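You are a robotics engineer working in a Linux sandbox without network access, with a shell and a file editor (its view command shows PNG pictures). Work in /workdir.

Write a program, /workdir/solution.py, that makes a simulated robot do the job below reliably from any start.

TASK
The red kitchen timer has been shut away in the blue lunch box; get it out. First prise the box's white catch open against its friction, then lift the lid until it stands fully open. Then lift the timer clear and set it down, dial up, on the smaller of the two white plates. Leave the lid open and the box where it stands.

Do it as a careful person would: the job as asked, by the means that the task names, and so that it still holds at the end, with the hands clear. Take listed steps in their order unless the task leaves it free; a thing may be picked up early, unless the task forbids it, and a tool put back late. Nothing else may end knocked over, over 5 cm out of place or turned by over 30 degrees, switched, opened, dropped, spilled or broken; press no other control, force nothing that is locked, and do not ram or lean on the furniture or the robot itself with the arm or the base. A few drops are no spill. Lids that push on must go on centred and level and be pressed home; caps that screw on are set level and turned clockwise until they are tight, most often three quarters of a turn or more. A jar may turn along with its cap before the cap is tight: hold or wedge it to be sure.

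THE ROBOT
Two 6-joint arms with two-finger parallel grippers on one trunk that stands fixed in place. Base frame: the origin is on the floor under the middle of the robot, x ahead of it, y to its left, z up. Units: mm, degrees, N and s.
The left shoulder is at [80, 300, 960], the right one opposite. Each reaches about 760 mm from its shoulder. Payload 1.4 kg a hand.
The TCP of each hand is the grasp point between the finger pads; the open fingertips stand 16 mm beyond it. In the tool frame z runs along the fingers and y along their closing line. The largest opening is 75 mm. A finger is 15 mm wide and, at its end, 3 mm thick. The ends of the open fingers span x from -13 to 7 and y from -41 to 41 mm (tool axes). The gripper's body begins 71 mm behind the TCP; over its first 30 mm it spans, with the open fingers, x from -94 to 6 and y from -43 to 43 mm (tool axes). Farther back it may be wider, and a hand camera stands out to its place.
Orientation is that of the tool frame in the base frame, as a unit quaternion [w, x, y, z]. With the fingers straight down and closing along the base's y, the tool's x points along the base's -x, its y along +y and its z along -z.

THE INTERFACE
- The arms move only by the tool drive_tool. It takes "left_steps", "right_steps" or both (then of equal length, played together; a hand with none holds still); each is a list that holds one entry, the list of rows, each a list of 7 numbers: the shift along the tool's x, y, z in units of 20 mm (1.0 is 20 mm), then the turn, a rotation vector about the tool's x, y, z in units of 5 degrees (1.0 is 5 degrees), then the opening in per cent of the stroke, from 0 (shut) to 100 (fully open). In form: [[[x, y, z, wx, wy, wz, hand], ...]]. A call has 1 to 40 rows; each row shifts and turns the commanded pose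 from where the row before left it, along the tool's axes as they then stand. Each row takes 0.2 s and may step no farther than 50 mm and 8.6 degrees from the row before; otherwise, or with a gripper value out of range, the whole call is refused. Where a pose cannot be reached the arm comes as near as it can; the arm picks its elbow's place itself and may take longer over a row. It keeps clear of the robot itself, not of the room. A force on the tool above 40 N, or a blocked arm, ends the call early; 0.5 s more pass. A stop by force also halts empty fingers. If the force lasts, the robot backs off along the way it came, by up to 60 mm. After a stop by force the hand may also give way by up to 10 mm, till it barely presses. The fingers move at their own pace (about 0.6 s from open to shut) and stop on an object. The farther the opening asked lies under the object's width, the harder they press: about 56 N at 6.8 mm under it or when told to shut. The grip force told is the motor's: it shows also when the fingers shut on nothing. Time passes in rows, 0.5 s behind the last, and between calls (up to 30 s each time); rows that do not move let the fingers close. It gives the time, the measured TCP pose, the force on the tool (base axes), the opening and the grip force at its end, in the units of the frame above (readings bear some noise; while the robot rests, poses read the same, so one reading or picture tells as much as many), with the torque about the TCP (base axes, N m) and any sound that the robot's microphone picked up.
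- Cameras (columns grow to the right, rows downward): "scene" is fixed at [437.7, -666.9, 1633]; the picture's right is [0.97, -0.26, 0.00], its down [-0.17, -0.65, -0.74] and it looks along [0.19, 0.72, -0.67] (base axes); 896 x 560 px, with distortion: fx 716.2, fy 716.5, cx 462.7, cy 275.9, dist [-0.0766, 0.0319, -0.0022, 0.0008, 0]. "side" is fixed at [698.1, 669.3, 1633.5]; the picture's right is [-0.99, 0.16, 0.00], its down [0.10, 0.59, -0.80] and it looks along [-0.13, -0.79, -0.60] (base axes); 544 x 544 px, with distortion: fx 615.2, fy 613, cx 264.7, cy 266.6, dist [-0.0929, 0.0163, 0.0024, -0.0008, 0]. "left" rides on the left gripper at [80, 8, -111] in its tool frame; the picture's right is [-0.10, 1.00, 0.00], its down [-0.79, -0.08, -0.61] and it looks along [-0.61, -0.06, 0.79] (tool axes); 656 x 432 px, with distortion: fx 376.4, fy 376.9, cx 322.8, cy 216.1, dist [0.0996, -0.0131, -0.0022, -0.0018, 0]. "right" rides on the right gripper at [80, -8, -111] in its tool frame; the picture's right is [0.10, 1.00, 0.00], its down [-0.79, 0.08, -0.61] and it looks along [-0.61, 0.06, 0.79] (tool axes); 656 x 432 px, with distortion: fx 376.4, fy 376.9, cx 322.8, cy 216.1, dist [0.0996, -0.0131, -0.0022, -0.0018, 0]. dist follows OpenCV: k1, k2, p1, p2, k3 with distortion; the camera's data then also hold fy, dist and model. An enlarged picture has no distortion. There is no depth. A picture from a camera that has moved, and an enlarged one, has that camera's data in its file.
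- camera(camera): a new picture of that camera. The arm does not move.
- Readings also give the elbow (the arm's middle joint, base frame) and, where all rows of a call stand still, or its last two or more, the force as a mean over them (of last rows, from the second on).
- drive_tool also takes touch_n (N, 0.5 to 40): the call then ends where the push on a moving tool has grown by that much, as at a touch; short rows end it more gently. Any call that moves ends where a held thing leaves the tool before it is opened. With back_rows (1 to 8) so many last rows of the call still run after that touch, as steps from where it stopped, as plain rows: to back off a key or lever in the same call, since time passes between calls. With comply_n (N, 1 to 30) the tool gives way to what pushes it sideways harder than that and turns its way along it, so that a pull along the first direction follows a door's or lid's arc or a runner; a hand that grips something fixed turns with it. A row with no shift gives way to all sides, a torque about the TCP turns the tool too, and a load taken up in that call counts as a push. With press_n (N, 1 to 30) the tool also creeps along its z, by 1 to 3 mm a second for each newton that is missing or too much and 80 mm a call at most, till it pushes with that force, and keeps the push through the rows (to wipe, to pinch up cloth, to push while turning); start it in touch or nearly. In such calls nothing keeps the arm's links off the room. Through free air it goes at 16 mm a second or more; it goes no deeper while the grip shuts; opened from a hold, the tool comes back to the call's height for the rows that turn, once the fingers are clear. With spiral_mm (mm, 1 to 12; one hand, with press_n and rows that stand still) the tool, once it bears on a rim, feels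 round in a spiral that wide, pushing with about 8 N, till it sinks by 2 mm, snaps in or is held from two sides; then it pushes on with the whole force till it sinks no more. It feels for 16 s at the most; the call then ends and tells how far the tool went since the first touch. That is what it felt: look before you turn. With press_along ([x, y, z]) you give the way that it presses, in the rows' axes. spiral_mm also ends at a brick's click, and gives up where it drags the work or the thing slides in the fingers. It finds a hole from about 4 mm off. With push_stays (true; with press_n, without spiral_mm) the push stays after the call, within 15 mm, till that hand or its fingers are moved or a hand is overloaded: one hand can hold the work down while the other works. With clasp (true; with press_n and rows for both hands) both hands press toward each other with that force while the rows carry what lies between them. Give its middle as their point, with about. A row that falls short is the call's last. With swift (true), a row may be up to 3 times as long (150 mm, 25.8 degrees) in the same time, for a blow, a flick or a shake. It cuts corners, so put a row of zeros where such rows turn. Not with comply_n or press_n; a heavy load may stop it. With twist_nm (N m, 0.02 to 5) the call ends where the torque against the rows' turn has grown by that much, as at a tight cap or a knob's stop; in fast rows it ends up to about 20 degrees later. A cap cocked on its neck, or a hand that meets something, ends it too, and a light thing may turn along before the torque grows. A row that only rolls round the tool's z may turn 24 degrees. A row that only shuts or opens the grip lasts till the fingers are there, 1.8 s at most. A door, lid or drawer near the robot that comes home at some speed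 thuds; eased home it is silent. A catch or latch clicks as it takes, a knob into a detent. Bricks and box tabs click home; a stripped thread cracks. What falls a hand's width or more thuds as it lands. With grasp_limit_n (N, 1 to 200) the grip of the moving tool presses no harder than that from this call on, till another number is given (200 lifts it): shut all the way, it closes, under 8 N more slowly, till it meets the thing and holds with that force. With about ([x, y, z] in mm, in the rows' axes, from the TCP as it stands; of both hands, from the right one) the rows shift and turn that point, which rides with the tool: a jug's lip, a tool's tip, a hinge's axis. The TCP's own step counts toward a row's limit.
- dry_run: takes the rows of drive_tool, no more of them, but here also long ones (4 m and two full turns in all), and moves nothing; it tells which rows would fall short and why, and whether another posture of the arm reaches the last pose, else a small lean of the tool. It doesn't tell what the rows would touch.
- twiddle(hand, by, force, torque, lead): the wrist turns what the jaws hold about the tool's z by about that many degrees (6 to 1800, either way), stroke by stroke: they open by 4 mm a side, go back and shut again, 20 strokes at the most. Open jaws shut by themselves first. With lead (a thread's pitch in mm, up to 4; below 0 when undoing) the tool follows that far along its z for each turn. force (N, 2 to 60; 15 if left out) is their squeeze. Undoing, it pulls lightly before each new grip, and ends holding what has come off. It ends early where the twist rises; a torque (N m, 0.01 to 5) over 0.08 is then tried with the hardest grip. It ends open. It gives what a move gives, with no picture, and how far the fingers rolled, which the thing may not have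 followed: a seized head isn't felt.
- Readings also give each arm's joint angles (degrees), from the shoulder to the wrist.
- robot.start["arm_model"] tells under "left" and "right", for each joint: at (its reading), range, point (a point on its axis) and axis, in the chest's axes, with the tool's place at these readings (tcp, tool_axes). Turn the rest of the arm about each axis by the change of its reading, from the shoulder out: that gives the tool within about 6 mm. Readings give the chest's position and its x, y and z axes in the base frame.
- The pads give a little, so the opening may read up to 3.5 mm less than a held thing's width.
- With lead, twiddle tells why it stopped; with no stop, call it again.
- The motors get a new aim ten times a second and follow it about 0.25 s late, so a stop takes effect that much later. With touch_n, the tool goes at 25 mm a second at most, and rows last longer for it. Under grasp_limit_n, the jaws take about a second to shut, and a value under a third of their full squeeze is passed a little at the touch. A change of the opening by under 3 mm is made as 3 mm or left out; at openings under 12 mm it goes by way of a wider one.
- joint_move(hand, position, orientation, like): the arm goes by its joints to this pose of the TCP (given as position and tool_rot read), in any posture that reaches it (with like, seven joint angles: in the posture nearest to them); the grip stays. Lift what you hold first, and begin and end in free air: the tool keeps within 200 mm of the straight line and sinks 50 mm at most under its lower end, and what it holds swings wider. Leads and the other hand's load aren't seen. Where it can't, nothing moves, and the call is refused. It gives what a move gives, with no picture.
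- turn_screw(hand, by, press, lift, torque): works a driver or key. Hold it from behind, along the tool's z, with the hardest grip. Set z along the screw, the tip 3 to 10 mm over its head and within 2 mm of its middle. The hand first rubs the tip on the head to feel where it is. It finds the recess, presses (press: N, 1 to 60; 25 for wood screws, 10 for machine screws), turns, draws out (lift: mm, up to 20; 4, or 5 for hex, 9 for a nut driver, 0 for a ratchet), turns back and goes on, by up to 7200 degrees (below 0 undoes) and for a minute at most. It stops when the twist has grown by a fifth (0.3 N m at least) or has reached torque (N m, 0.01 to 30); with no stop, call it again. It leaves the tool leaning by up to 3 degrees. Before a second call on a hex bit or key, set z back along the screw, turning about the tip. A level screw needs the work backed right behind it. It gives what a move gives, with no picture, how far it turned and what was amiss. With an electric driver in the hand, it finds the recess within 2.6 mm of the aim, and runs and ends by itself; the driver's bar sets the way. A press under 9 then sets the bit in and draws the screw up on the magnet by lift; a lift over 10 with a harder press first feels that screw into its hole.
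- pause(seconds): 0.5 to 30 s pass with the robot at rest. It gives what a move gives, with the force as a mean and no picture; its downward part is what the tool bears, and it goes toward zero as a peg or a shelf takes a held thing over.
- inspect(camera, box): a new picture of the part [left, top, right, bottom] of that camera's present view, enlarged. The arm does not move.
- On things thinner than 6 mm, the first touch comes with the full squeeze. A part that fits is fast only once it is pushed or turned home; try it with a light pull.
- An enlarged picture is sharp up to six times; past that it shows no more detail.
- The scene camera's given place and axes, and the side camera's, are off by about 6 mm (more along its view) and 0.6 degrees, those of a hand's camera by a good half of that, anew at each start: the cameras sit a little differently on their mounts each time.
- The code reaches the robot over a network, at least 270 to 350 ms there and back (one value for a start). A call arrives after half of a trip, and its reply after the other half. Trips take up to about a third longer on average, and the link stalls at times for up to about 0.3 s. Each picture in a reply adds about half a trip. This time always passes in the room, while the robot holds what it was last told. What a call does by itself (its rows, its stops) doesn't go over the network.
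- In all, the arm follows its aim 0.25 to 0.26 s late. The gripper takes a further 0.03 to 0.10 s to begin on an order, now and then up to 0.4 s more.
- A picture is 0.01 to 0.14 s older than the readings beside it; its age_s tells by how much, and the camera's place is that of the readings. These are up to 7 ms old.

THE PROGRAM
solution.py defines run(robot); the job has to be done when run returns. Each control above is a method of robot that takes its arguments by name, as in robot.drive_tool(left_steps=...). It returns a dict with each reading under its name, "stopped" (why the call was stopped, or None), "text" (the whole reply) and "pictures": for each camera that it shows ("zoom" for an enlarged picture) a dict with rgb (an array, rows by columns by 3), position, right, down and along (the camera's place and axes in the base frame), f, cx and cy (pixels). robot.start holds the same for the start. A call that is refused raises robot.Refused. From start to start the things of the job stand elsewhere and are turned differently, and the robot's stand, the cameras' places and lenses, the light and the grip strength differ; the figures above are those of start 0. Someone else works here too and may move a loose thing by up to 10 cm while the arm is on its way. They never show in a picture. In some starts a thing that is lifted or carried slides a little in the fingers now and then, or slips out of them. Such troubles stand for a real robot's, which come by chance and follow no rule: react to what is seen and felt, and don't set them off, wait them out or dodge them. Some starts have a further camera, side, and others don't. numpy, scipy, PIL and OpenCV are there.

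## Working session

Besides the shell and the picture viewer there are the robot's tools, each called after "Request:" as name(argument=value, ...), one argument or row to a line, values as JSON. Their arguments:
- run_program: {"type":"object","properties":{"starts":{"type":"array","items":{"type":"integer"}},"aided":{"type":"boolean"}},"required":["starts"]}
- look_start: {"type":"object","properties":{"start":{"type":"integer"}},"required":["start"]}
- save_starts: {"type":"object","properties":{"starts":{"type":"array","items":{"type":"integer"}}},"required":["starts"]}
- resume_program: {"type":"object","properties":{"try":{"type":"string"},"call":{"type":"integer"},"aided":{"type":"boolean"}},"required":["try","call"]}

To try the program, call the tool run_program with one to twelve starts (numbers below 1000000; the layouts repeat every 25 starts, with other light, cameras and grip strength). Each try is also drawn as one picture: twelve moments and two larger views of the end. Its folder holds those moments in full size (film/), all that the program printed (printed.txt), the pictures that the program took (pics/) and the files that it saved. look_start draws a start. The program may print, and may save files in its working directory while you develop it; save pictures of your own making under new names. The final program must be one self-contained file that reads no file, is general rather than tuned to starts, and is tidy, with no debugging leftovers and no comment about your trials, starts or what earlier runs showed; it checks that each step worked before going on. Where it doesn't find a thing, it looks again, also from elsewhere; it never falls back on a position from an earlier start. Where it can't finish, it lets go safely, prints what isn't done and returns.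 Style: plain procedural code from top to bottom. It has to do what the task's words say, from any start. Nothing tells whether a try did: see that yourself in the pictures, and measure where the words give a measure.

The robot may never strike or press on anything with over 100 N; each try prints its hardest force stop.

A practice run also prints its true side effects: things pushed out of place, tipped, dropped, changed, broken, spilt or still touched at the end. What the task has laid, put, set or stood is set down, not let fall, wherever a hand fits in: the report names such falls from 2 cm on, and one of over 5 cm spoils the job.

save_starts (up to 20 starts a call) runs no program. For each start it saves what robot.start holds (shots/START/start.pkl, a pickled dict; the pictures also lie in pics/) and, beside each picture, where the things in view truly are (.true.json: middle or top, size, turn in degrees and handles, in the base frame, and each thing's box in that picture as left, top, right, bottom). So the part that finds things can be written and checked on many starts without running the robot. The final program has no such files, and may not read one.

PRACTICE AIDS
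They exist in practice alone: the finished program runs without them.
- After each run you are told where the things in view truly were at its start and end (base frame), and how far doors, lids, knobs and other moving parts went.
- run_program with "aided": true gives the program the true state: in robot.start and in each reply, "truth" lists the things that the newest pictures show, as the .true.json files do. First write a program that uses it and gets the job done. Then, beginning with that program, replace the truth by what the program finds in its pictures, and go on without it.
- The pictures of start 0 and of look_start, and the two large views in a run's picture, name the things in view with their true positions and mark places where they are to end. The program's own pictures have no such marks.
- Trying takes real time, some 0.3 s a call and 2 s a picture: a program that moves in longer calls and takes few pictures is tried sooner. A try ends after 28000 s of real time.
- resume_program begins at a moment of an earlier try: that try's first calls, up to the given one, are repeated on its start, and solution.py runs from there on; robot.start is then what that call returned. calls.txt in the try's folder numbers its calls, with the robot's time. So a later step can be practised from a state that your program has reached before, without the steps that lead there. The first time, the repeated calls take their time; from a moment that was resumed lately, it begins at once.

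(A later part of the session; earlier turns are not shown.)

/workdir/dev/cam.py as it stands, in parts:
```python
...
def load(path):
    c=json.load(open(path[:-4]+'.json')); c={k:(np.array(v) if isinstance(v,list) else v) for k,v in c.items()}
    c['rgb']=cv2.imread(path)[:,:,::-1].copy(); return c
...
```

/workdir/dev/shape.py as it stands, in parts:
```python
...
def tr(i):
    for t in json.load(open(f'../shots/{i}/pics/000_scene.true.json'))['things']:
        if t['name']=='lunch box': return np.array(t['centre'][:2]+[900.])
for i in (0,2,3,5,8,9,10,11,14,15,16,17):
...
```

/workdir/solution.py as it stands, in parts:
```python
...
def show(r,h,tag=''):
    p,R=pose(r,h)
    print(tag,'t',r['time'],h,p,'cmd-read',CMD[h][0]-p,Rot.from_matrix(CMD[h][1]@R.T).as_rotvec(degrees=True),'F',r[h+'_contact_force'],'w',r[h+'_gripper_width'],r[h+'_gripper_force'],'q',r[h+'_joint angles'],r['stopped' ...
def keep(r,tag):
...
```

View /tmp/a.png

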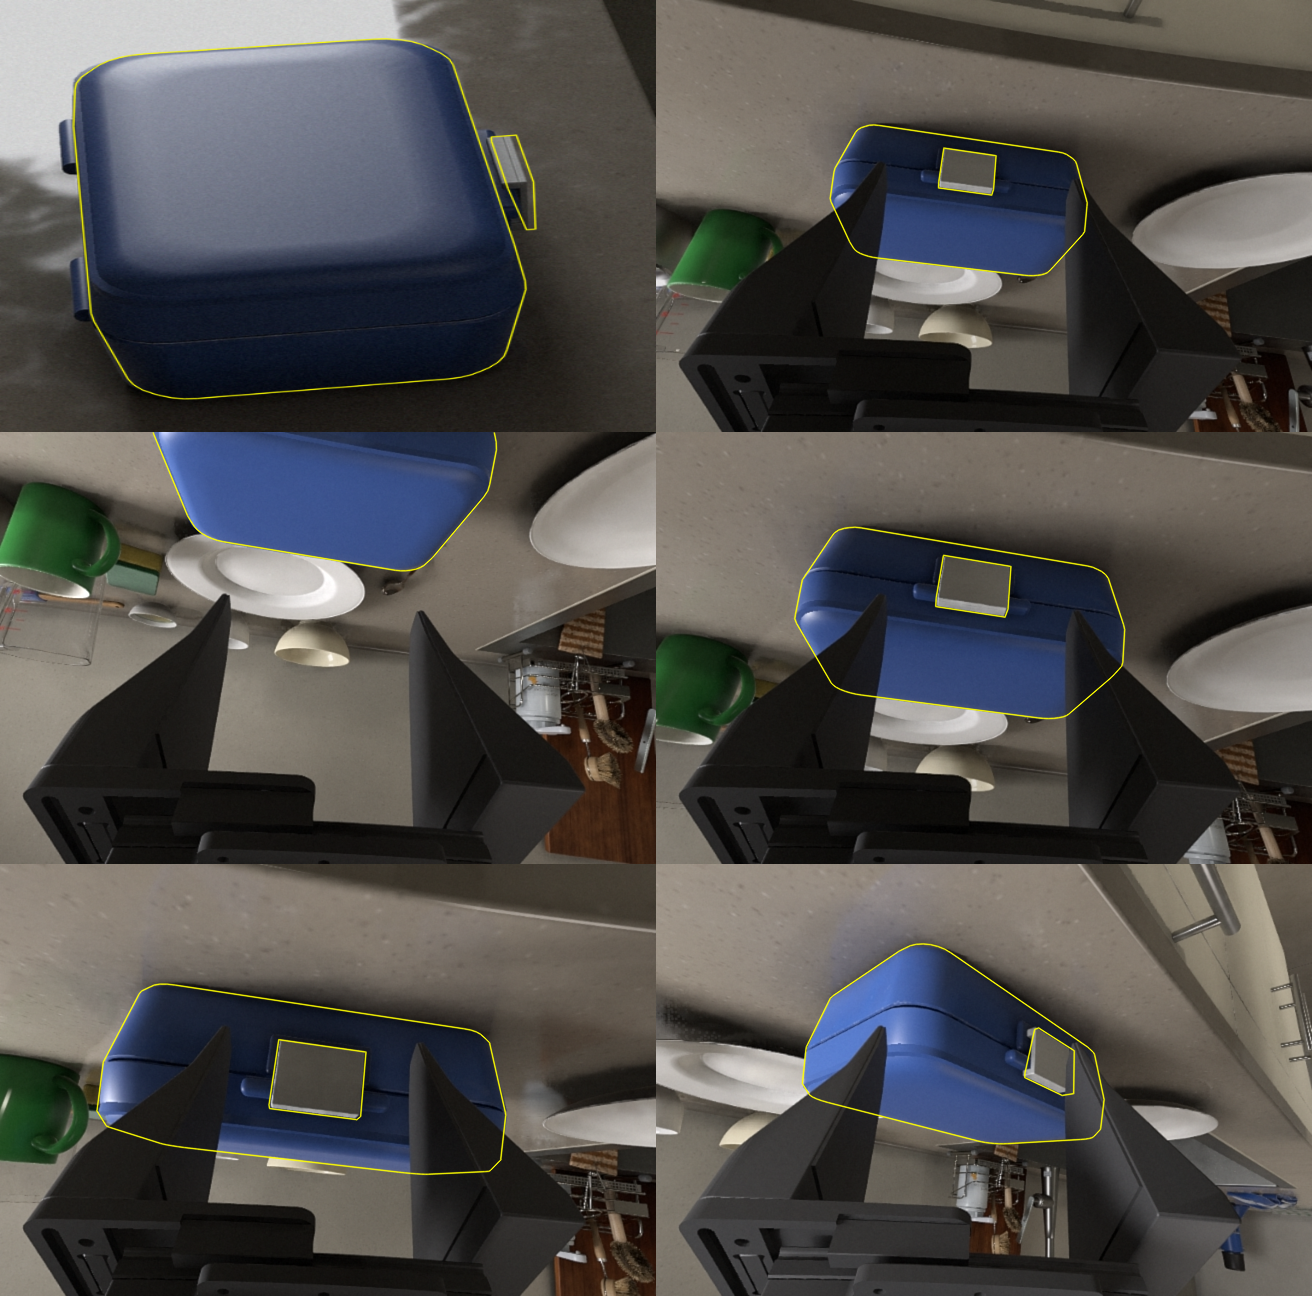

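```bash
cd /workdir/dev && cat > lib.py <<'EOF'
import cv2
import numpy as np
from scipy.ndimage import gaussian_filter1d, map_coordinates
from scipy.optimize import least_squares
from scipy.spatial.transform import Rotation

PLAY = np.array([0.15, 0.55, 0.45, 0.45, 0.2, 0.2])
JOINTS = [0, 1, 3, 4, 5, 6]


class Halt(Exception):
    pass


def turn(vector):
    return Rotation.from_rotvec(vector, degrees=True).as_matrix()


def turn_vector(matrix):
    return Rotation.from_matrix(matrix).as_rotvec(degrees=True)


def frame(position, axes=np.eye(3)):
    matrix = np.eye(4)
    matrix[:3, :3], matrix[:3, 3] = axes, position
    return matrix


def tool(position, pitch, yaw=0.0, roll=0.0):
    return frame(position, turn([0, 0, yaw]) @ turn([0, 180 - pitch, 0]) @ turn([0, 0, roll]))


def carry(pose, points):
    return np.asarray(points, float) @ pose[:3, :3].T + pose[:3, 3]


def nudge(pose, change):
    return frame(pose[:3, 3] + change[:3], turn(change[3:]) @ pose[:3, :3])


def gap(pose, goal):
    return np.r_[goal[:3, 3] - pose[:3, 3], turn_vector(goal[:3, :3] @ pose[:3, :3].T)]


def swing(pivot, vector):
    axes = turn(vector)
    return frame(pivot - axes @ pivot, axes)


def read_pose(reply, hand):
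    w, x, y, z = reply[hand + "_tool_rot"]
    return frame(reply[hand + "_position"], Rotation.from_quat([x, y, z, w]).as_matrix())


def new_arm(robot, hand):
    start = robot.start
    model = start["arm_model"][hand]
    chest = frame(start["chest position"], np.array(start["chest axes"]).T)
    axes = np.array(model["axis"])[JOINTS] @ chest[:3, :3].T
    arm = {"robot": robot, "hand": hand,
           "at": np.array(model["at"])[JOINTS], "range": np.array(model["range"])[JOINTS],
           "points": carry(chest, np.array(model["point"])[JOINTS]),
           "axes": axes / np.linalg.norm(axes, axis=1)[:, None],
           "home": chest @ frame(model["tcp"], Rotation.from_matrix(np.array(model["tool_axes"]).T).as_matrix()),
           "command": read_pose(start, hand), "opening": 75.0,
           "bias": np.zeros(6), "sense": np.zeros(6),
           "shift": np.zeros(3), "skew": np.eye(3), "mount": np.zeros(3)}
    note(arm, start)
    return arm


def note(arm, reply):
    hand = arm["hand"]
    arm["read"] = read_pose(reply, hand)
    arm["joints"] = np.array(reply[hand + "_joint angles"])[JOINTS]
    arm["width"] = reply[hand + "_gripper_width"]
    arm["squeeze"] = reply[hand + "_gripper_force"]
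    arm["force"] = np.array(reply[hand + "_contact_force"])


def true_pose(arm):
    return frame(arm["read"][:3, 3] + arm["shift"], arm["read"][:3, :3] @ arm["skew"])


def as_read(arm, pose):
    return frame(pose[:3, 3] - arm["shift"], pose[:3, :3] @ arm["skew"].T)


def forward(arm, joints):
    link, points, axes = np.eye(4), [], []
    for point, axis, angle in zip(arm["points"], arm["axes"], joints - arm["at"]):
        points.append(carry(link, point))
        axes.append(link[:3, :3] @ axis)
        link = link @ swing(point, axis * angle)
    pose = link @ arm["home"]
    return pose, np.c_[np.radians(np.cross(axes, pose[:3, 3] - np.array(points))), axes].T


def inverse(arm, goal, joints, margin=1.0):
    weight = np.array([1, 1, 1, 4, 4, 4.0])
    for _ in range(40):
        pose, jacobian = forward(arm, joints)
        miss = gap(pose, goal) * weight
        if np.linalg.norm(miss) < 0.05:
            return joints, jacobian
        slope = jacobian * weight[:, None]
        change = np.linalg.solve(slope.T @ slope + 0.02 * np.eye(6), slope.T @ miss)
        change *= min(1, 20 / abs(change).max())
        joints = np.clip(joints + change, arm["range"][:, 0] + margin, arm["range"][:, 1] - margin)
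    return None


def between(pose, goals, step, spin):
    for goal in goals:
        change = gap(pose, goal)
        count = int(np.ceil(max(np.linalg.norm(change[:3]) / step, np.linalg.norm(change[3:]) / spin, 1e-6)))
        for k in range(1, count + 1):
            yield nudge(pose, change * k / count)
        pose = goal


def send(arm, rows, **options):
    hand = arm["hand"]
    for first in range(0, len(rows), 40):
        reply = arm["robot"].drive_tool(**{hand + "_steps": [rows[first:first + 40]]}, **options)
        note(arm, reply)
        if reply["stopped"] or "out of reach" in reply["text"]:
            print("STOP", reply["stopped"], [l for l in reply["text"].split("\n") if "reach" in l])
            arm["command"], arm["sense"] = arm["read"], np.zeros(6)
            return False
    return True


def move(arm, goals, opening=None, step=25.0, spin=5.0, free=True, **options):
    if opening is not None:
        arm["opening"] = opening
    joints, _ = inverse(arm, arm["read"], arm["joints"], -2)
    command, sense, rows = arm["command"], arm["sense"].copy(), []
    for pose in between(arm["read"], [as_read(arm, goal) for goal in goals], step, spin):
        solved = inverse(arm, pose, joints)
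        if solved is None:
            raise Halt("the %s hand cannot reach %s" % (arm["hand"], np.round(pose[:3, 3])))
        change = solved[0] - joints
        sense = np.where(abs(change) > 0.06, np.sign(change), sense)
        joints, jacobian = solved
        aim = nudge(pose, jacobian @ (arm["bias"] + sense * PLAY))
        for following in between(command, [aim], 45, 8):
            local = np.linalg.inv(command) @ following
            rows.append([*map(float, local[:3, 3] / 20), *map(float, turn_vector(local[:3, :3]) / 5), arm["opening"] / 0.75])
            command = following
    arm["command"], arm["sense"] = command, sense
    done = send(arm, rows, **options)
    if done and free:
        arm["bias"] = np.clip(arm["bias"] + 0.8 * np.linalg.solve(jacobian, gap(arm["read"], pose)), -2.5, 2.5)
    return done


def settle(arm, goals, within=1.5, **options):
    done = move(arm, goals, **options)
    for _ in range(5):
        miss = gap(true_pose(arm), goals[-1])
        if not done or (np.linalg.norm(miss[:3]) < within and np.linalg.norm(miss[3:]) < within):
            break
        done = move(arm, goals[-1:])
    return done


def grip(arm, opening, **options):
    arm["opening"] = opening
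    return send(arm, [[0, 0, 0, 0, 0, 0, opening / 0.75]] * 3, **options)


def camera_frame(picture):
    axes = np.array([picture["right"], picture["down"], picture["along"]]).T
    return frame(picture["position"], Rotation.from_matrix(axes).as_matrix())


def look(arm):
    picture = dict(arm["robot"].camera(camera=arm["hand"])["pictures"][arm["hand"]])
    mounted = np.linalg.inv(arm["read"]) @ camera_frame(picture)
    picture["mounted"] = frame(arm["mount"]) @ mounted
    picture["pose"] = true_pose(arm) @ picture["mounted"]
    return picture


def look_fixed(robot, name):
    picture = dict(robot.camera(camera=name)["pictures"][name])
    picture["pose"] = camera_frame(picture)
    return picture


def in_camera(picture, points):
    return (np.reshape(points, (-1, 3)) - picture["pose"][:3, 3]) @ picture["pose"][:3, :3]


def project(picture, points):
    seen = in_camera(picture, points)
    x, y = (seen[:, :2] / np.maximum(seen[:, 2:], 10)).T
    k1, k2, p1, p2, k3 = picture.get("dist", np.zeros(5))
    r2 = np.minimum(x * x + y * y, 2.0)
    radial = 1 + r2 * (k1 + r2 * (k2 + r2 * k3))
    return np.c_[picture["cx"] + picture["f"] * (x * radial + 2 * p1 * x * y + p2 * (r2 + 2 * x * x)),
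                 picture["cy"] + picture.get("fy", picture["f"]) * (y * radial + p1 * (r2 + 2 * y * y) + 2 * p2 * x * y)]


def rays(picture, pixels):
    lens = np.array([[picture["f"], 0, picture["cx"]], [0, picture.get("fy", picture["f"]), picture["cy"]], [0, 0, 1.0]])
    flat = cv2.undistortPoints(np.array(pixels, float).reshape(-1, 1, 2), lens, np.array(picture.get("dist", np.zeros(5)), float)).reshape(-1, 2)
    return np.c_[flat, np.ones(len(flat))] @ picture["pose"][:3, :3].T


def blueness(picture):
    rgb = cv2.GaussianBlur(picture["rgb"].astype(np.float32), (0, 0), 0.7)
    return (rgb[..., 2] - rgb[..., 0]) / (rgb[..., 2] + rgb[..., 0] + 20)


def rounded(half_x, half_y, radius, z):
    angles = (np.repeat(np.arange(4), 8) + np.tile(np.linspace(0, 1, 8), 4)) * np.pi / 2
    corners = np.repeat([[1, 1], [-1, 1], [-1, -1], [1, -1]], 8, axis=0) * [half_x - radius, half_y - radius]
    return np.c_[corners + radius * np.c_[np.cos(angles), np.sin(angles)], np.full(32, z)]


def box_ring(inset, z):
    return rounded(69 - inset, 105 - inset, 29 - inset, z)


TUB = np.vstack([box_ring(10.4, 0), box_ring(7, 4), box_ring(0, 43)])
LID = np.vstack([box_ring(0, 44), box_ring(3, 66.5), box_ring(5.7, 70), box_ring(8, 72.3)])
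BOX = np.vstack([TUB, LID])
CATCH = np.array([[x, y, z] for x, z in ((-79.5, 29), (-79.5, 59), (-71, 59), (-71, 56), (-76.5, 29)) for y in (-20, 20)])
CATCH_PIVOT = np.array([-72.0, 0, 30])
HINGE = np.array([71.0, 0, 44])


def find_edges(picture, score, points, reach, spacing, least=0.06):
    seen = in_camera(picture, points)
    flat = picture["f"] * seen[:, :2] / np.maximum(seen[:, 2:], 10)
    first = cv2.convexHull(flat.astype(np.float32), returnPoints=False).ravel()
    second = np.roll(first, -1)
    lengths = np.linalg.norm(flat[second] - flat[first], axis=1)
    run = np.r_[0, np.cumsum(lengths)]
    marks = np.arange(spacing / 2, run[-1], spacing)
    side = np.searchsorted(run, marks) - 1
    share = (marks - run[side]) / lengths[side]
    blend = np.zeros((len(marks), len(points)))
    blend[np.arange(len(marks)), first[side]] = 1 - share
    blend[np.arange(len(marks)), second[side]] = share
    pixels = project(picture, blend @ points)
    along = project(picture, blend @ points + 0.01 * (points[second[side]] - points[first[side]])) - pixels
    normals = np.c_[along[:, 1], -along[:, 0]] / np.linalg.norm(along, axis=1)[:, None]
    offsets = np.arange(-reach - 3, reach + 3.01, 0.5)
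    probes = pixels[:, None] + normals[:, None] * offsets[:, None]
    values = map_coordinates(score, [probes[..., 1], probes[..., 0]], order=1, cval=np.nan)
    drop = -6 * gaussian_filter1d(values, 2, axis=1, order=1)[:, 6:-6]
    visible = np.isfinite(drop).all(axis=1)
    drop = np.nan_to_num(drop)
    peak = drop[:, 1:-1].argmax(axis=1) + 1
    before, top, after = (drop[np.arange(len(peak)), peak + k] for k in (-1, 0, 1))
    found = visible & (top > least) & (top >= before) & (top >= after)
    offset = offsets[6:-6][peak] + 0.25 * (before - after) / np.minimum(before - 2 * top + after, -1e-9)
    return blend[found], (pixels + normals * offset[:, None])[found], normals[found], max(1, visible.sum())


def fit_outlines(picture, parts, spread, start=None, reaches=(16, 10, 6, 3, 2)):
    spread = np.array(spread, float)
    values = np.zeros(len(spread)) if start is None else np.array(start, float)

    def misses(values):
        return [((project(picture, blend @ shape(values)) - pixels) * normals).sum(axis=1)
                for (shape, _, _), (blend, pixels, normals, _) in zip(parts, edges)]

    for reach in reaches:
        edges = [find_edges(picture, score, shape(values), reach, spacing) for shape, score, spacing in parts]
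        values = least_squares(lambda values: np.concatenate(misses(values) + [values / spread]),
                               values, loss="cauchy", f_scale=reach / 3, x_scale=spread, max_nfev=15).x
    return values, [(abs(miss) < 1.2).sum() / edge[3] for miss, edge in zip(misses(values), edges)]
EOF
cat > dbg.py <<'EOF'

import pickle
np.set_printoptions(precision=1,suppress=True,linewidth=170)
LOG=[]
def keep(tag,picture,**extra):
    LOG.append((tag,picture,extra)); pickle.dump(LOG,open('log.pkl','wb'))
def truth(r): return {t['name']:t for t in r.get('truth',[])}
def status(arm,box,tag):
    r=arm['robot'].camera(camera='scene'); T=truth(r)
    p=np.linalg.inv(box)@true_pose(arm); z=p[:3,2]
    print(tag,'tcp',p[:3,3],'pitch %.0f'%np.degrees(np.arctan2(z[0],-z[2])),'w',arm['width'],arm['squeeze'],'F',arm['force'],
      {k.replace('lunch box','lb'):(v.get('now',v['centre']),v.get('yaw','')) for k,v in T.items() if k.startswith(('lunch','kitchen'))})
def zoom(robot,name,P,half):
    c=dict(robot.start['pictures'][name]); c['pose']=camera_frame(c)
    (u,v),=project(c,P); h=half*c['f']/in_camera(c,P)[0,2]
    H,W=c['rgb'].shape[:2]
    c=dict(robot.inspect(camera=name,box=[int(max(0,u-h*W/H)),int(max(0,v-h)),int(min(W,u+h*W/H)),int(min(H,v+h))])['pictures']['zoom']); c['pose']=camera_frame(c)
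    return c
def locate(arm,box,catch=0,lid=True):
    pic=look(arm); blue=blueness(pic); c=carry(box,[-75,0,45])
    M=lambda v: frame(v[:3])@swing(c,v[3:])@box
    C=carry(swing(CATCH_PIVOT,[0,-catch,0]),CATCH)
    v,q=fit_outlines(pic,[(lambda v:carry(M(v),BOX),blue,5),(lambda v:carry(M(v),C),-blue,2)],[10,10,10,4,4,4],reaches=(30,20,12,6,3,2))
    new=box@np.linalg.inv(M(v))@true_pose(arm)
    arm['shift']=new[:3,3]-arm['read'][:3,3]; arm['skew']=arm['read'][:3,:3].T@new[:3,:3]
    pic['pose']=new@pic['mounted']; keep('loc',pic,box=box)
    print('fit',v,np.array(q)*100,'shift',arm['shift'],'skew',turn_vector(arm['skew']))
EOF
cat > exp.py <<'EOF'
def run(robot):
    R=new_arm(robot,'right'); T=truth(robot.start)
    box=frame(T['lunch box']['centre'][:2]+[900])
    move(R,[tool([400,-300,980],10)]); settle(R,[box@tool([-150,0,115],28)],within=3)
    locate(R,box)
    settle(R,[box@tool([-112,0,52],42)],opening=58); status(R,box,'pre')
    locate(R,box)
    settle(R,[box@tool([-100,0,50],42)]); status(R,box,'pre')
    locate(R,box)
    g=tool([-89,0,50],42)
    move(R,[box@g],step=4,free=False); status(R,box,'in')
    keep('in',look(R)); keep('z',zoom(robot,'side',carry(box,[-80,0,45]),60))
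    grip(R,0,grasp_limit_n=30); status(R,box,'grip')
    keep('in',look(R))
    for a in (15,30,45):
        move(R,[box@swing(CATCH_PIVOT,[0,-b,0])@g for b in np.arange(a-12,a+1,3)],free=False); status(R,box,'rot%d'%a)
    keep('in',look(R)); keep('z',zoom(robot,'side',carry(box,[-80,0,45]),60))
    for a in (60,75):
        move(R,[box@tool(carry(swing(CATCH_PIVOT,[0,-b,0]),g[:3,3]),88) for b in np.arange(a-12,a+1,3)],free=False); status(R,box,'rot%d'%a)
    keep('z',zoom(robot,'side',carry(box,[-80,0,45]),60))
    grip(R,58); status(R,box,'open')
    move(R,[box@tool([-125,0,35],80),box@tool([-125,0,70],45)]); status(R,box,'back')
    keep('in',look(R))
EOF
cat > show.py <<'EOF'
import sys,glob,pickle,cv2,numpy as np
run=sys.argv[1] if len(sys.argv)>1 and sys.argv[1]!='-' else sorted(glob.glob('/workdir/runs/*'))[-1]
L=pickle.load(open(run+'/log.pkl','rb'))
sel=[int(a) for a in sys.argv[2:]] or range(len(L))
ims=[]
for k in sel:
    tag,p,e=L[k]; im=(255*(p['rgb'][:,:,::-1]/255.)**0.8).astype(np.uint8)
    if 'mounted' in p: im=im[::-1,::-1]
    im=cv2.resize(im,(int(im.shape[1]*300/im.shape[0]),300),interpolation=cv2.INTER_AREA); im=np.pad(im,((0,0),(0,max(0,480-im.shape[1])),(0,0)))[:,:480].copy()
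    cv2.putText(im,f'{k} {tag}',(4,18),0,.6,(0,255,255),2); ims.append(im)
while len(ims)%3: ims.append(0*ims[0])
cv2.imwrite('/tmp/a.png',np.vstack([np.hstack(ims[k:k+3]) for k in range(0,len(ims),3)]))
EOF
cat lib.py dbg.py exp.py > ../solution.py
```

```text
(no output)
```

Request:
run_program(
  starts=[0],
  aided=true,
)

```text
start 0: the program ran to its end; ended at 44 s after 43 calls; force stops 0; side effects: none; picture: runs/006_start0/film.png
truly, at the start (base frame, mm): lunch box catch middle [594.0, -220.0, 944.0], turned to 0.0 degrees (shut 0.0, open 70.0); lunch box lid middle [667.0, -220.0, 967.0], turned to -0.0 degrees (shut 0.0, open 105.0); crumby side plate middle [671.0, 63.0, 910.0], turned 171.0 degrees; lunch box middle [670.0, -220.0, 921.0], turned -90.0 degrees; cutlery unit drawer middle [798.0, -180.0, 777.0], slid to 0.0 (shut 0.0, open 565.0)
truly, at the end (base frame, mm): lunch box catch middle [601.0, -220.0, 935.0], turned to 49.9 degrees (shut 0.0, open 70.0); lunch box lid middle [684.0, -220.0, 967.0], turned to -0.0 degrees (shut 0.0, open 105.0); kitchen timer middle [686.0, -220.0, 921.0], turned -90.0 degrees; crumby side plate middle [671.0, 63.0, 910.0], turned 171.0 degrees; lunch box middle [686.0, -220.0, 921.0], turned -90.0 degrees; cutlery unit drawer middle [798.0, -180.0, 777.0], slid to 0.0 (shut 0.0, open 565.0); used teaspoon middle [860.0, -90.0, 907.0], turned -10.0 degrees; greasy dinner plate middle [925.0, -270.0, 912.0], turned -90.0 degrees; used mug middle [835.0, -475.0, 947.0], turned 110.0 degrees
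truly, parts that move: lunch box catch turns from 0 (shut) to 70 (open) degrees: 0 at the start, 0 to 49.9 on the way, 49.9 at the end; lunch box lid turns from 0 (shut) to 105 (open) degrees: -0 at the start, -0 to -0 on the way, -0 at the end; cutlery unit drawer slides from 0 (shut) to 565 (open) mm: 0 at the start, 0 to 0 on the way, 0 at the end
fit [ 5.6  2.6  5.   2.7 -0.6 -1.9] [81.  75.9] shift [-4.9 -2.  -4.1] skew [ 1.5  0.6 -3. ]
pre tcp [-114.4   -1.    50.8] pitch 41 w 58.0 0.1 F [ 4.5  0.5 -2. ] {'lb catch': (0.0, ''), 'lb lid': (-0.0, ''), 'lb': ([670.0, -220.0, 921.0], -90.0)}
fit [-0.6 -1.4  2.3  0.1 -1.5 -0.3] [74.1 72.1] shift [-4.2 -0.8 -5.4] skew [ 1.3  2.2 -3.3]
pre tcp [-99.7   0.3  50.1] pitch 42 w 58.0 0.0 F [-5.7 -1.8 -1.9] {'lb catch': (0.0, ''), 'lb lid': (-0.0, ''), 'kitchen timer': ([670.0, -220.0, 921.0], -90.0), 'lb': ([670.0, -220.0, 921.0], -90.0)}
fit [-0.1  0.5 -0.7  0.   0.1  0. ] [74.1 70.7] shift [-4.  -1.3 -4.7] skew [ 1.3  2.1 -3.3]
in tcp [-91.9  -0.4  51.9] pitch 41 w 58.0 0.1 F [-3.3  0.4  1.3] {'lb catch': (0.0, ''), 'lb lid': (-0.0, ''), 'kitchen timer': ([671.0, -220.0, 921.0], -90.0), 'lb': ([671.0, -220.0, 921.0], -90.0)}
grip tcp [-91.3  -1.1  51.9] pitch 41 w 39.6 28.2 F [-0.7  0.3  3. ] {'lb catch': (0.1, ''), 'lb lid': (-0.0, ''), 'kitchen timer': ([671.0, -220.0, 921.0], -90.0), 'lb': ([671.0, -220.0, 921.0], -90.0)}
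rot15 tcp [-93.   -0.1  48.3] pitch 57 w 39.6 27.4 F [3.4 1.1 2.8] {'lb catch': (15.9, ''), 'lb lid': (-0.0, ''), 'lb': ([676.0, -220.0, 921.0], -90.0)}
rot30 tcp [-95.8   0.4  42.5] pitch 72 w 39.6 28.2 F [-1.9 -0.7  3.3] {'lb catch': (31.0, ''), 'lb lid': (-0.0, ''), 'lb': ([679.0, -220.0, 921.0], -90.0)}
rot45 tcp [-97.1  -0.4  35.6] pitch 87 w 39.6 27.8 F [-2.6 -1.3  4.6] {'lb catch': (46.3, ''), 'lb lid': (-0.0, ''), 'lb': ([681.0, -220.0, 921.0], -90.0)}
rot60 tcp [-95.8  -0.8  34.1] pitch 90 w 39.6 27.3 F [-3.1 -0.3  4.9] {'lb catch': (48.7, ''), 'lb lid': (-0.0, ''), 'lb': ([683.0, -220.0, 921.0], -90.0)}
rot75 tcp [-92.5  -0.2  33.6] pitch 91 w 39.6 27.9 F [-4.9 -0.7  4.4] {'lb catch': (49.9, ''), 'lb lid': (-0.0, ''), 'lb': ([686.0, -220.0, 921.0], -90.0)}
open tcp [-92.9  -0.6  25.8] pitch 90 w 57.6 0.0 F [-2.9 -0.5  0.8] {'lb catch': (49.9, ''), 'lb lid': (-0.0, ''), 'lb': ([686.0, -220.0, 921.0], -90.0)}
back tcp [-124.3    0.4   69.7] pitch 45 w 57.6 0.1 F [-7.5 -0.9 -2.1] {'lb catch': (49.9, ''), 'lb lid': (-0.0, ''), 'lb': ([686.0, -220.0, 921.0], -90.0)}
```

```bash
cd /workdir/dev && python3 show.py
```

```text
(no output)
```

View /tmp/a.png

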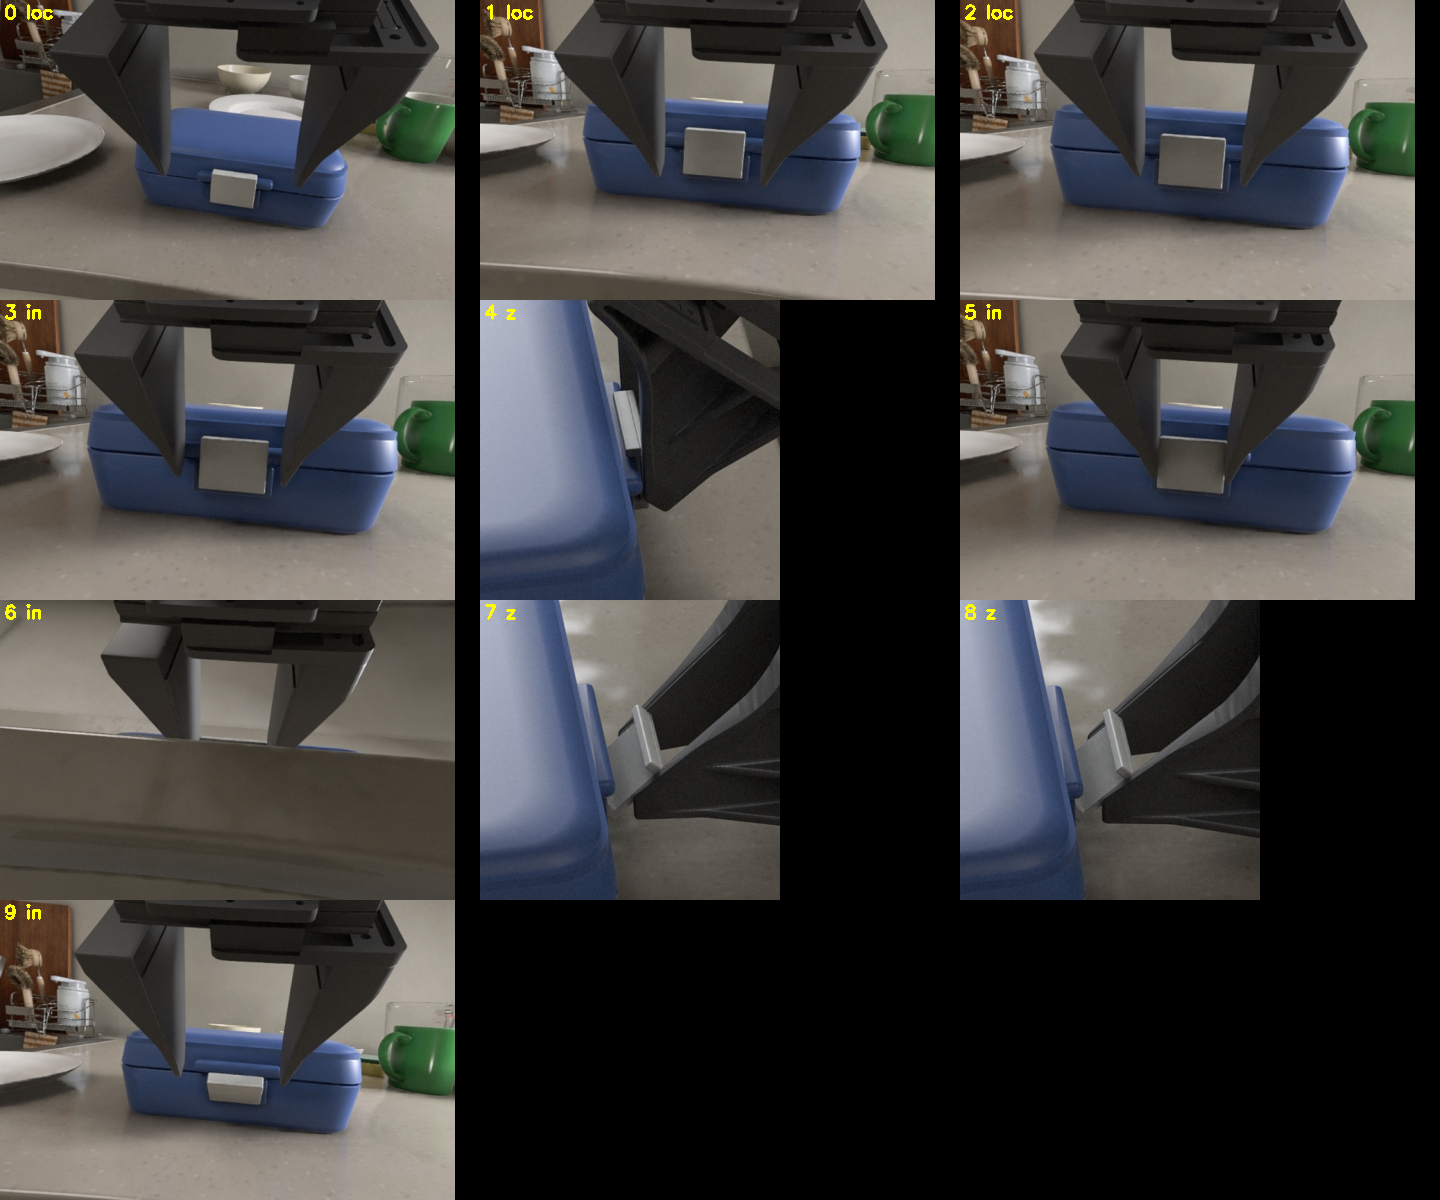

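```bash
cd /workdir/dev && cat >> dbg.py <<'EOF'
def relocate(arm,box,catch):
    pic=look(arm); blue=blueness(pic); c=carry(box,[-75,0,45])
    M=lambda v: frame(v[:3])@swing(c,v[3:6])@box
    C=lambda v: carry(M(v)@swing(CATCH_PIVOT,[0,-catch-v[6],0]),CATCH)
    v,q=fit_outlines(pic,[(lambda v:carry(M(v),BOX),blue,5),(C,-blue,2)],[10,10,5,2,2,4,15],reaches=(30,20,12,6,3,2))
    keep('reloc',pic,box=M(v),catch=catch+v[6])
    print('refit',v,np.array(q)*100,'catch',catch+v[6])
    return M(v),catch+v[6]
EOF
cat > exp.py <<'EOF'
def lidpt(a,r,h): return carry(swing(HINGE,[0,a,0]),HINGE+[-r,0,h])
def corner(p,pitch): return tool(p,pitch)@frame([6,0,-16])
def run(robot):
    R=new_arm(robot,'right'); T=truth(robot.start)
    box=frame(T['lunch box']['centre'][:2]+[900])
    move(R,[tool([400,-300,980],10)]); settle(R,[box@tool([-150,0,115],28)],within=3)
    locate(R,box)
    settle(R,[box@tool([-108,0,52],42)],opening=58)
    locate(R,box)
    settle(R,[box@tool([-100,0,51],41)])
    move(R,[box@tool([-90,0,50],41)],step=4,free=False)
    grip(R,0,grasp_limit_n=30); status(R,box,'grip')
    g=np.linalg.inv(box)@true_pose(R)
    move(R,[box@swing(CATCH_PIVOT,[0,-b,0])@g for b in np.arange(3,40,3)],free=False); status(R,box,'rot')
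    grip(R,58)
    settle(R,[box@tool([-115,0,50],42)]); 
    box2,a=relocate(R,box,39)
    p=carry(swing(CATCH_PIVOT,[0,-a,0]),[-78,0,51])
    settle(R,[box2@tool(p,42)@frame([0,0,-8])]); keep('in',look(R))
    grip(R,0); status(R,box,'grip'); keep('z',zoom(robot,'side',carry(box,[-80,0,45]),60))
    g=np.linalg.inv(box2)@true_pose(R)
    move(R,[box2@swing(CATCH_PIVOT,[0,-b,0])@g for b in np.arange(3,73-a,3)],free=False); status(R,box,'rot')
    grip(R,58)
    settle(R,[box2@tool([-118,0,55],42)]); 
    box,a=relocate(R,box2,70); keep('z',zoom(robot,'scene',carry(box,[-80,0,45]),60))
    settle(R,[box@corner([-85,0,38],80)]); status(R,box,'pre')
    move(R,[box@corner([-69,0,39],80)],step=4,free=False); status(R,box,'in'); keep('z',zoom(robot,'side',carry(box,[-80,0,45]),60))
    for a,r,h in ((5,140,3),(10,139,2),(20,128,-3),(35,122,0),(50,120,8),(60,120,12)):
        move(R,[box@corner(lidpt(a,r,h),80)],step=6,free=False); status(R,box,'lid%d'%a)
        if a in (10,35,60): keep('z',zoom(robot,'side',carry(box,[-20,0,75]),130))
    move(R,[box@corner(lidpt(50,120,8),80)],step=6,free=False); status(R,box,'back')
    for a,r,h in ((60,120,12),(70,120,20),(80,120,24),(90,115,24),(100,115,24)):
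        move(R,[box@corner(lidpt(a,r,h),80)],step=6,free=False); status(R,box,'lid%d'%a)
    keep('z',zoom(robot,'side',carry(box,[20,0,75]),160))
    move(R,[box@tool([-20,0,170],70),box@tool([-110,0,140],40)],opening=75); status(R,box,'out')
    keep('in',look(R))
    move(R,[box@tool([-150,0,130],28)]); keep('in',look(R))
    move(R,[box@tool([-250,-100,130],28)])
    keep('z',zoom(robot,'side',carry(box,[0,0,35]),90)); keep('z',zoom(robot,'scene',carry(box,[0,0,35]),90))
    print(truth(robot.camera(camera='scene'))['kitchen timer'])
EOF
cat lib.py dbg.py exp.py > ../solution.py
```

```text
(no output)
```

Request:
run_program(
  starts=[0],
  aided=true,
)

```text
start 0: the program ran to its end; ended at 93 s after 81 calls; force stops 0; side effects: timer was dragged, not carried; picture: runs/007_start0/film.png
truly, at the start (base frame, mm): lunch box catch middle [594.0, -220.0, 944.0], turned to 0.0 degrees (shut 0.0, open 70.0); lunch box lid middle [667.0, -220.0, 967.0], turned to -0.0 degrees (shut 0.0, open 105.0); crumby side plate middle [671.0, 63.0, 910.0], turned 171.0 degrees; lunch box middle [670.0, -220.0, 921.0], turned -90.0 degrees; cutlery unit drawer middle [798.0, -180.0, 777.0], slid to 0.0 (shut 0.0, open 565.0)
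truly, at the end (base frame, mm): lunch box catch middle [618.0, -221.0, 931.0], turned to 70.0 degrees (shut 0.0, open 70.0); lunch box lid middle [815.0, -215.0, 1010.0], turned to 105.0 degrees (shut 0.0, open 105.0); kitchen timer middle [702.0, -218.0, 921.0], turned -88.0 degrees; crumby side plate middle [671.0, 63.0, 910.0], turned 171.0 degrees; dial middle [702.0, -218.0, 952.0], turned to 0.0 degrees (shut 0.0, open 355.0); lunch box middle [704.0, -218.0, 921.0], turned -88.0 degrees; used mug middle [835.0, -475.0, 947.0], turned 110.0 degrees
truly, parts that move: lunch box catch turns from 0 (shut) to 70 (open) degrees: 0 at the start, 0 to 70 on the way, 70 at the end; lunch box lid turns from 0 (shut) to 105 (open) degrees: -0 at the start, -0 to 105 on the way, 105 at the end; cutlery unit drawer slides from 0 (shut) to 565 (open) mm: 0 at the start, 0 to 0 on the way, 0 at the end; dial turns from 0 (shut) to 355 (open) degrees: 0 at the start, 0 to 0 on the way, 0 at the end
chen timer': ([683.0, -220.0, 921.0], -88.0), 'lb': ([685.0, -220.0, 921.0], -88.0)}
lid20 tcp [-68.7  -1.4  77.1] pitch 79 w 57.6 0.1 F [-3.2 -1.2  2.2] {'lb catch': (70.0, ''), 'lb lid': (13.9, ''), 'kitchen timer': ([696.0, -219.0, 921.0], -88.0), 'lb': ([698.0, -219.0, 921.0], -88.0)}
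lid35 tcp [-47.   -0.  108.6] pitch 80 w 57.6 0.1 F [-10.8  -0.9  -0.3] {'lb catch': (70.0, ''), 'lb lid': (28.5, ''), 'kitchen timer': ([702.0, -218.0, 921.0], -88.0), 'lb': ([704.0, -218.0, 921.0], -88.0)}
lid50 tcp [-18.5   0.7 136.5] pitch 80 w 57.6 0.1 F [0.  1.6 1.5] {'lb catch': (70.0, ''), 'lb lid': (45.0, ''), 'kitchen timer': ([702.0, -218.0, 921.0], -88.0), 'lb': ([704.0, -218.0, 921.0], -88.0)}
lid60 tcp [  4.    0.1 150.3] pitch 80 w 57.6 0.0 F [-7.  -0.4 -1.8] {'lb catch': (70.0, ''), 'lb lid': (55.8, ''), 'kitchen timer': ([702.0, -218.0, 921.0], -88.0), 'lb': ([704.0, -218.0, 921.0], -88.0)}
back tcp [-16.9   0.2 130.9] pitch 79 w 57.6 0.1 F [5.5 0.1 0.3] {'lb catch': (70.0, ''), 'lb lid': (44.1, ''), 'kitchen timer': ([702.0, -218.0, 921.0], -88.0), 'lb': ([704.0, -218.0, 921.0], -88.0)}
lid60 tcp [  3.8  -0.6 149.4] pitch 80 w 57.6 0.2 F [-10.9  -1.1  -1.9] {'lb catch': (70.0, ''), 'lb lid': (55.7, ''), 'kitchen timer': ([702.0, -218.0, 921.0], -88.0), 'lb': ([704.0, -218.0, 921.0], -88.0)}
lid70 tcp [ 31.9  -0.1 159.9] pitch 80 w 57.6 0.1 F [-10.3  -1.2  -2.5] {'lb catch': (70.0, ''), 'lb lid': (67.9, ''), 'kitchen timer': ([702.0, -218.0, 921.0], -88.0), 'lb': ([704.0, -218.0, 921.0], -88.0)}
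lid80 tcp [ 57.5  -0.5 163.2] pitch 80 w 57.6 0.1 F [-11.6  -0.8  -2. ] {'lb catch': (70.0, ''), 'lb lid': (105.0, ''), 'kitchen timer': ([702.0, -218.0, 921.0], -88.0), 'lb': ([704.0, -218.0, 921.0], -88.0)}
lid90 tcp [ 78.9  -0.4 156.1] pitch 80 w 57.6 0.1 F [-11.1  -0.7  -2.4] {'lb catch': (70.0, ''), 'lb lid': (105.0, ''), 'kitchen timer': ([702.0, -218.0, 921.0], -88.0), 'lb': ([704.0, -218.0, 921.0], -88.0)}
lid100 tcp [ 98.9  -2.2 150.9] pitch 81 w 57.6 0.1 F [-17.6  -1.2  -3.4] {'lb catch': (70.0, ''), 'lb lid': (105.0, ''), 'kitchen timer': ([702.0, -218.0, 921.0], -88.0), 'lb': ([704.0, -218.0, 921.0], -88.0)}
out tcp [-107.7    1.1  139.6] pitch 41 w 74.6 0.1 F [-0.1 -0.8  1. ] {'lb catch': (70.0, ''), 'lb lid': (105.0, ''), 'kitchen timer': ([702.0, -218.0, 921.0], -88.0), 'lb': ([704.0, -218.0, 921.0], -88.0)}
{'name': 'kitchen timer', 'centre': [702.0, -218.0, 921.0], 'size': [62.0, 62.0, 34.0], 'yaw': -88.0, 'tilt': 0, 'foot_top_z': [904.0, 938.0]}
```

```bash
cd /workdir/dev && python3 show.py; head -8 $(ls -d ../runs/*|tail -1)/printed.txt | cut -c1-230
```

```text
fit [ 5.9 -0.5  4.7  2.7 -0.6 -2.2] [79.6 77.5] shift [-5.1  0.5 -3.8] skew [ 1.3  0.6 -3.2]
fit [-1.2  1.9  1.8  0.1 -1.5  0. ] [73.9 72.3] shift [-3.8 -1.4 -4.7] skew [ 1.5  2.1 -3.2]
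grip tcp [-92.5   1.   49.1] pitch 40 w 39.6 27.6 F [-2.6 -0.4  0.5] {'lb catch': (0.0, ''), 'lb lid': (-0.0, ''), 'kitchen timer': ([670.0, -219.0, 921.0], -90.0), 'lb': ([670.0, -219.0, 921.0], -90.0)}
rot tcp [-100.2    0.5   36.4] pitch 80 w 39.4 27.0 F [-1.2 -1.2  5.3] {'lb catch': (39.4, ''), 'lb lid': (-0.0, ''), 'kitchen timer': ([675.0, -220.0, 921.0], -90.0), 'lb': ([675.0, -220.0, 921.0], -90.0)}
refit [ 5.7 -1.6 -0.5 -0.   0.  -0.1 -0.5] [ 74.2 100. ] catch 38.503897968759354
grip tcp [-93.   -2.1  43.3] pitch 41 w 39.8 27.6 F [ 0.   0.2 -0.3] {'lb catch': (39.6, ''), 'lb lid': (-0.0, ''), 'kitchen timer': ([675.0, -220.0, 921.0], -89.0), 'lb': ([675.0, -220.0, 921.0], -89.0)}
rot tcp [-96.5  -1.3  30.6] pitch 75 w 39.8 27.9 F [-1.9 -0.5  3.9] {'lb catch': (70.0, ''), 'lb lid': (-0.0, ''), 'kitchen timer': ([678.0, -220.0, 924.0], -89.0), 'lb': ([678.0, -220.0, 924.0], -89.0)}
refit [ 2.4 -1.5  0.6  0.   0.1  0.6 -2.1] [ 73.3 100. ] catch 67.91747728425204
```

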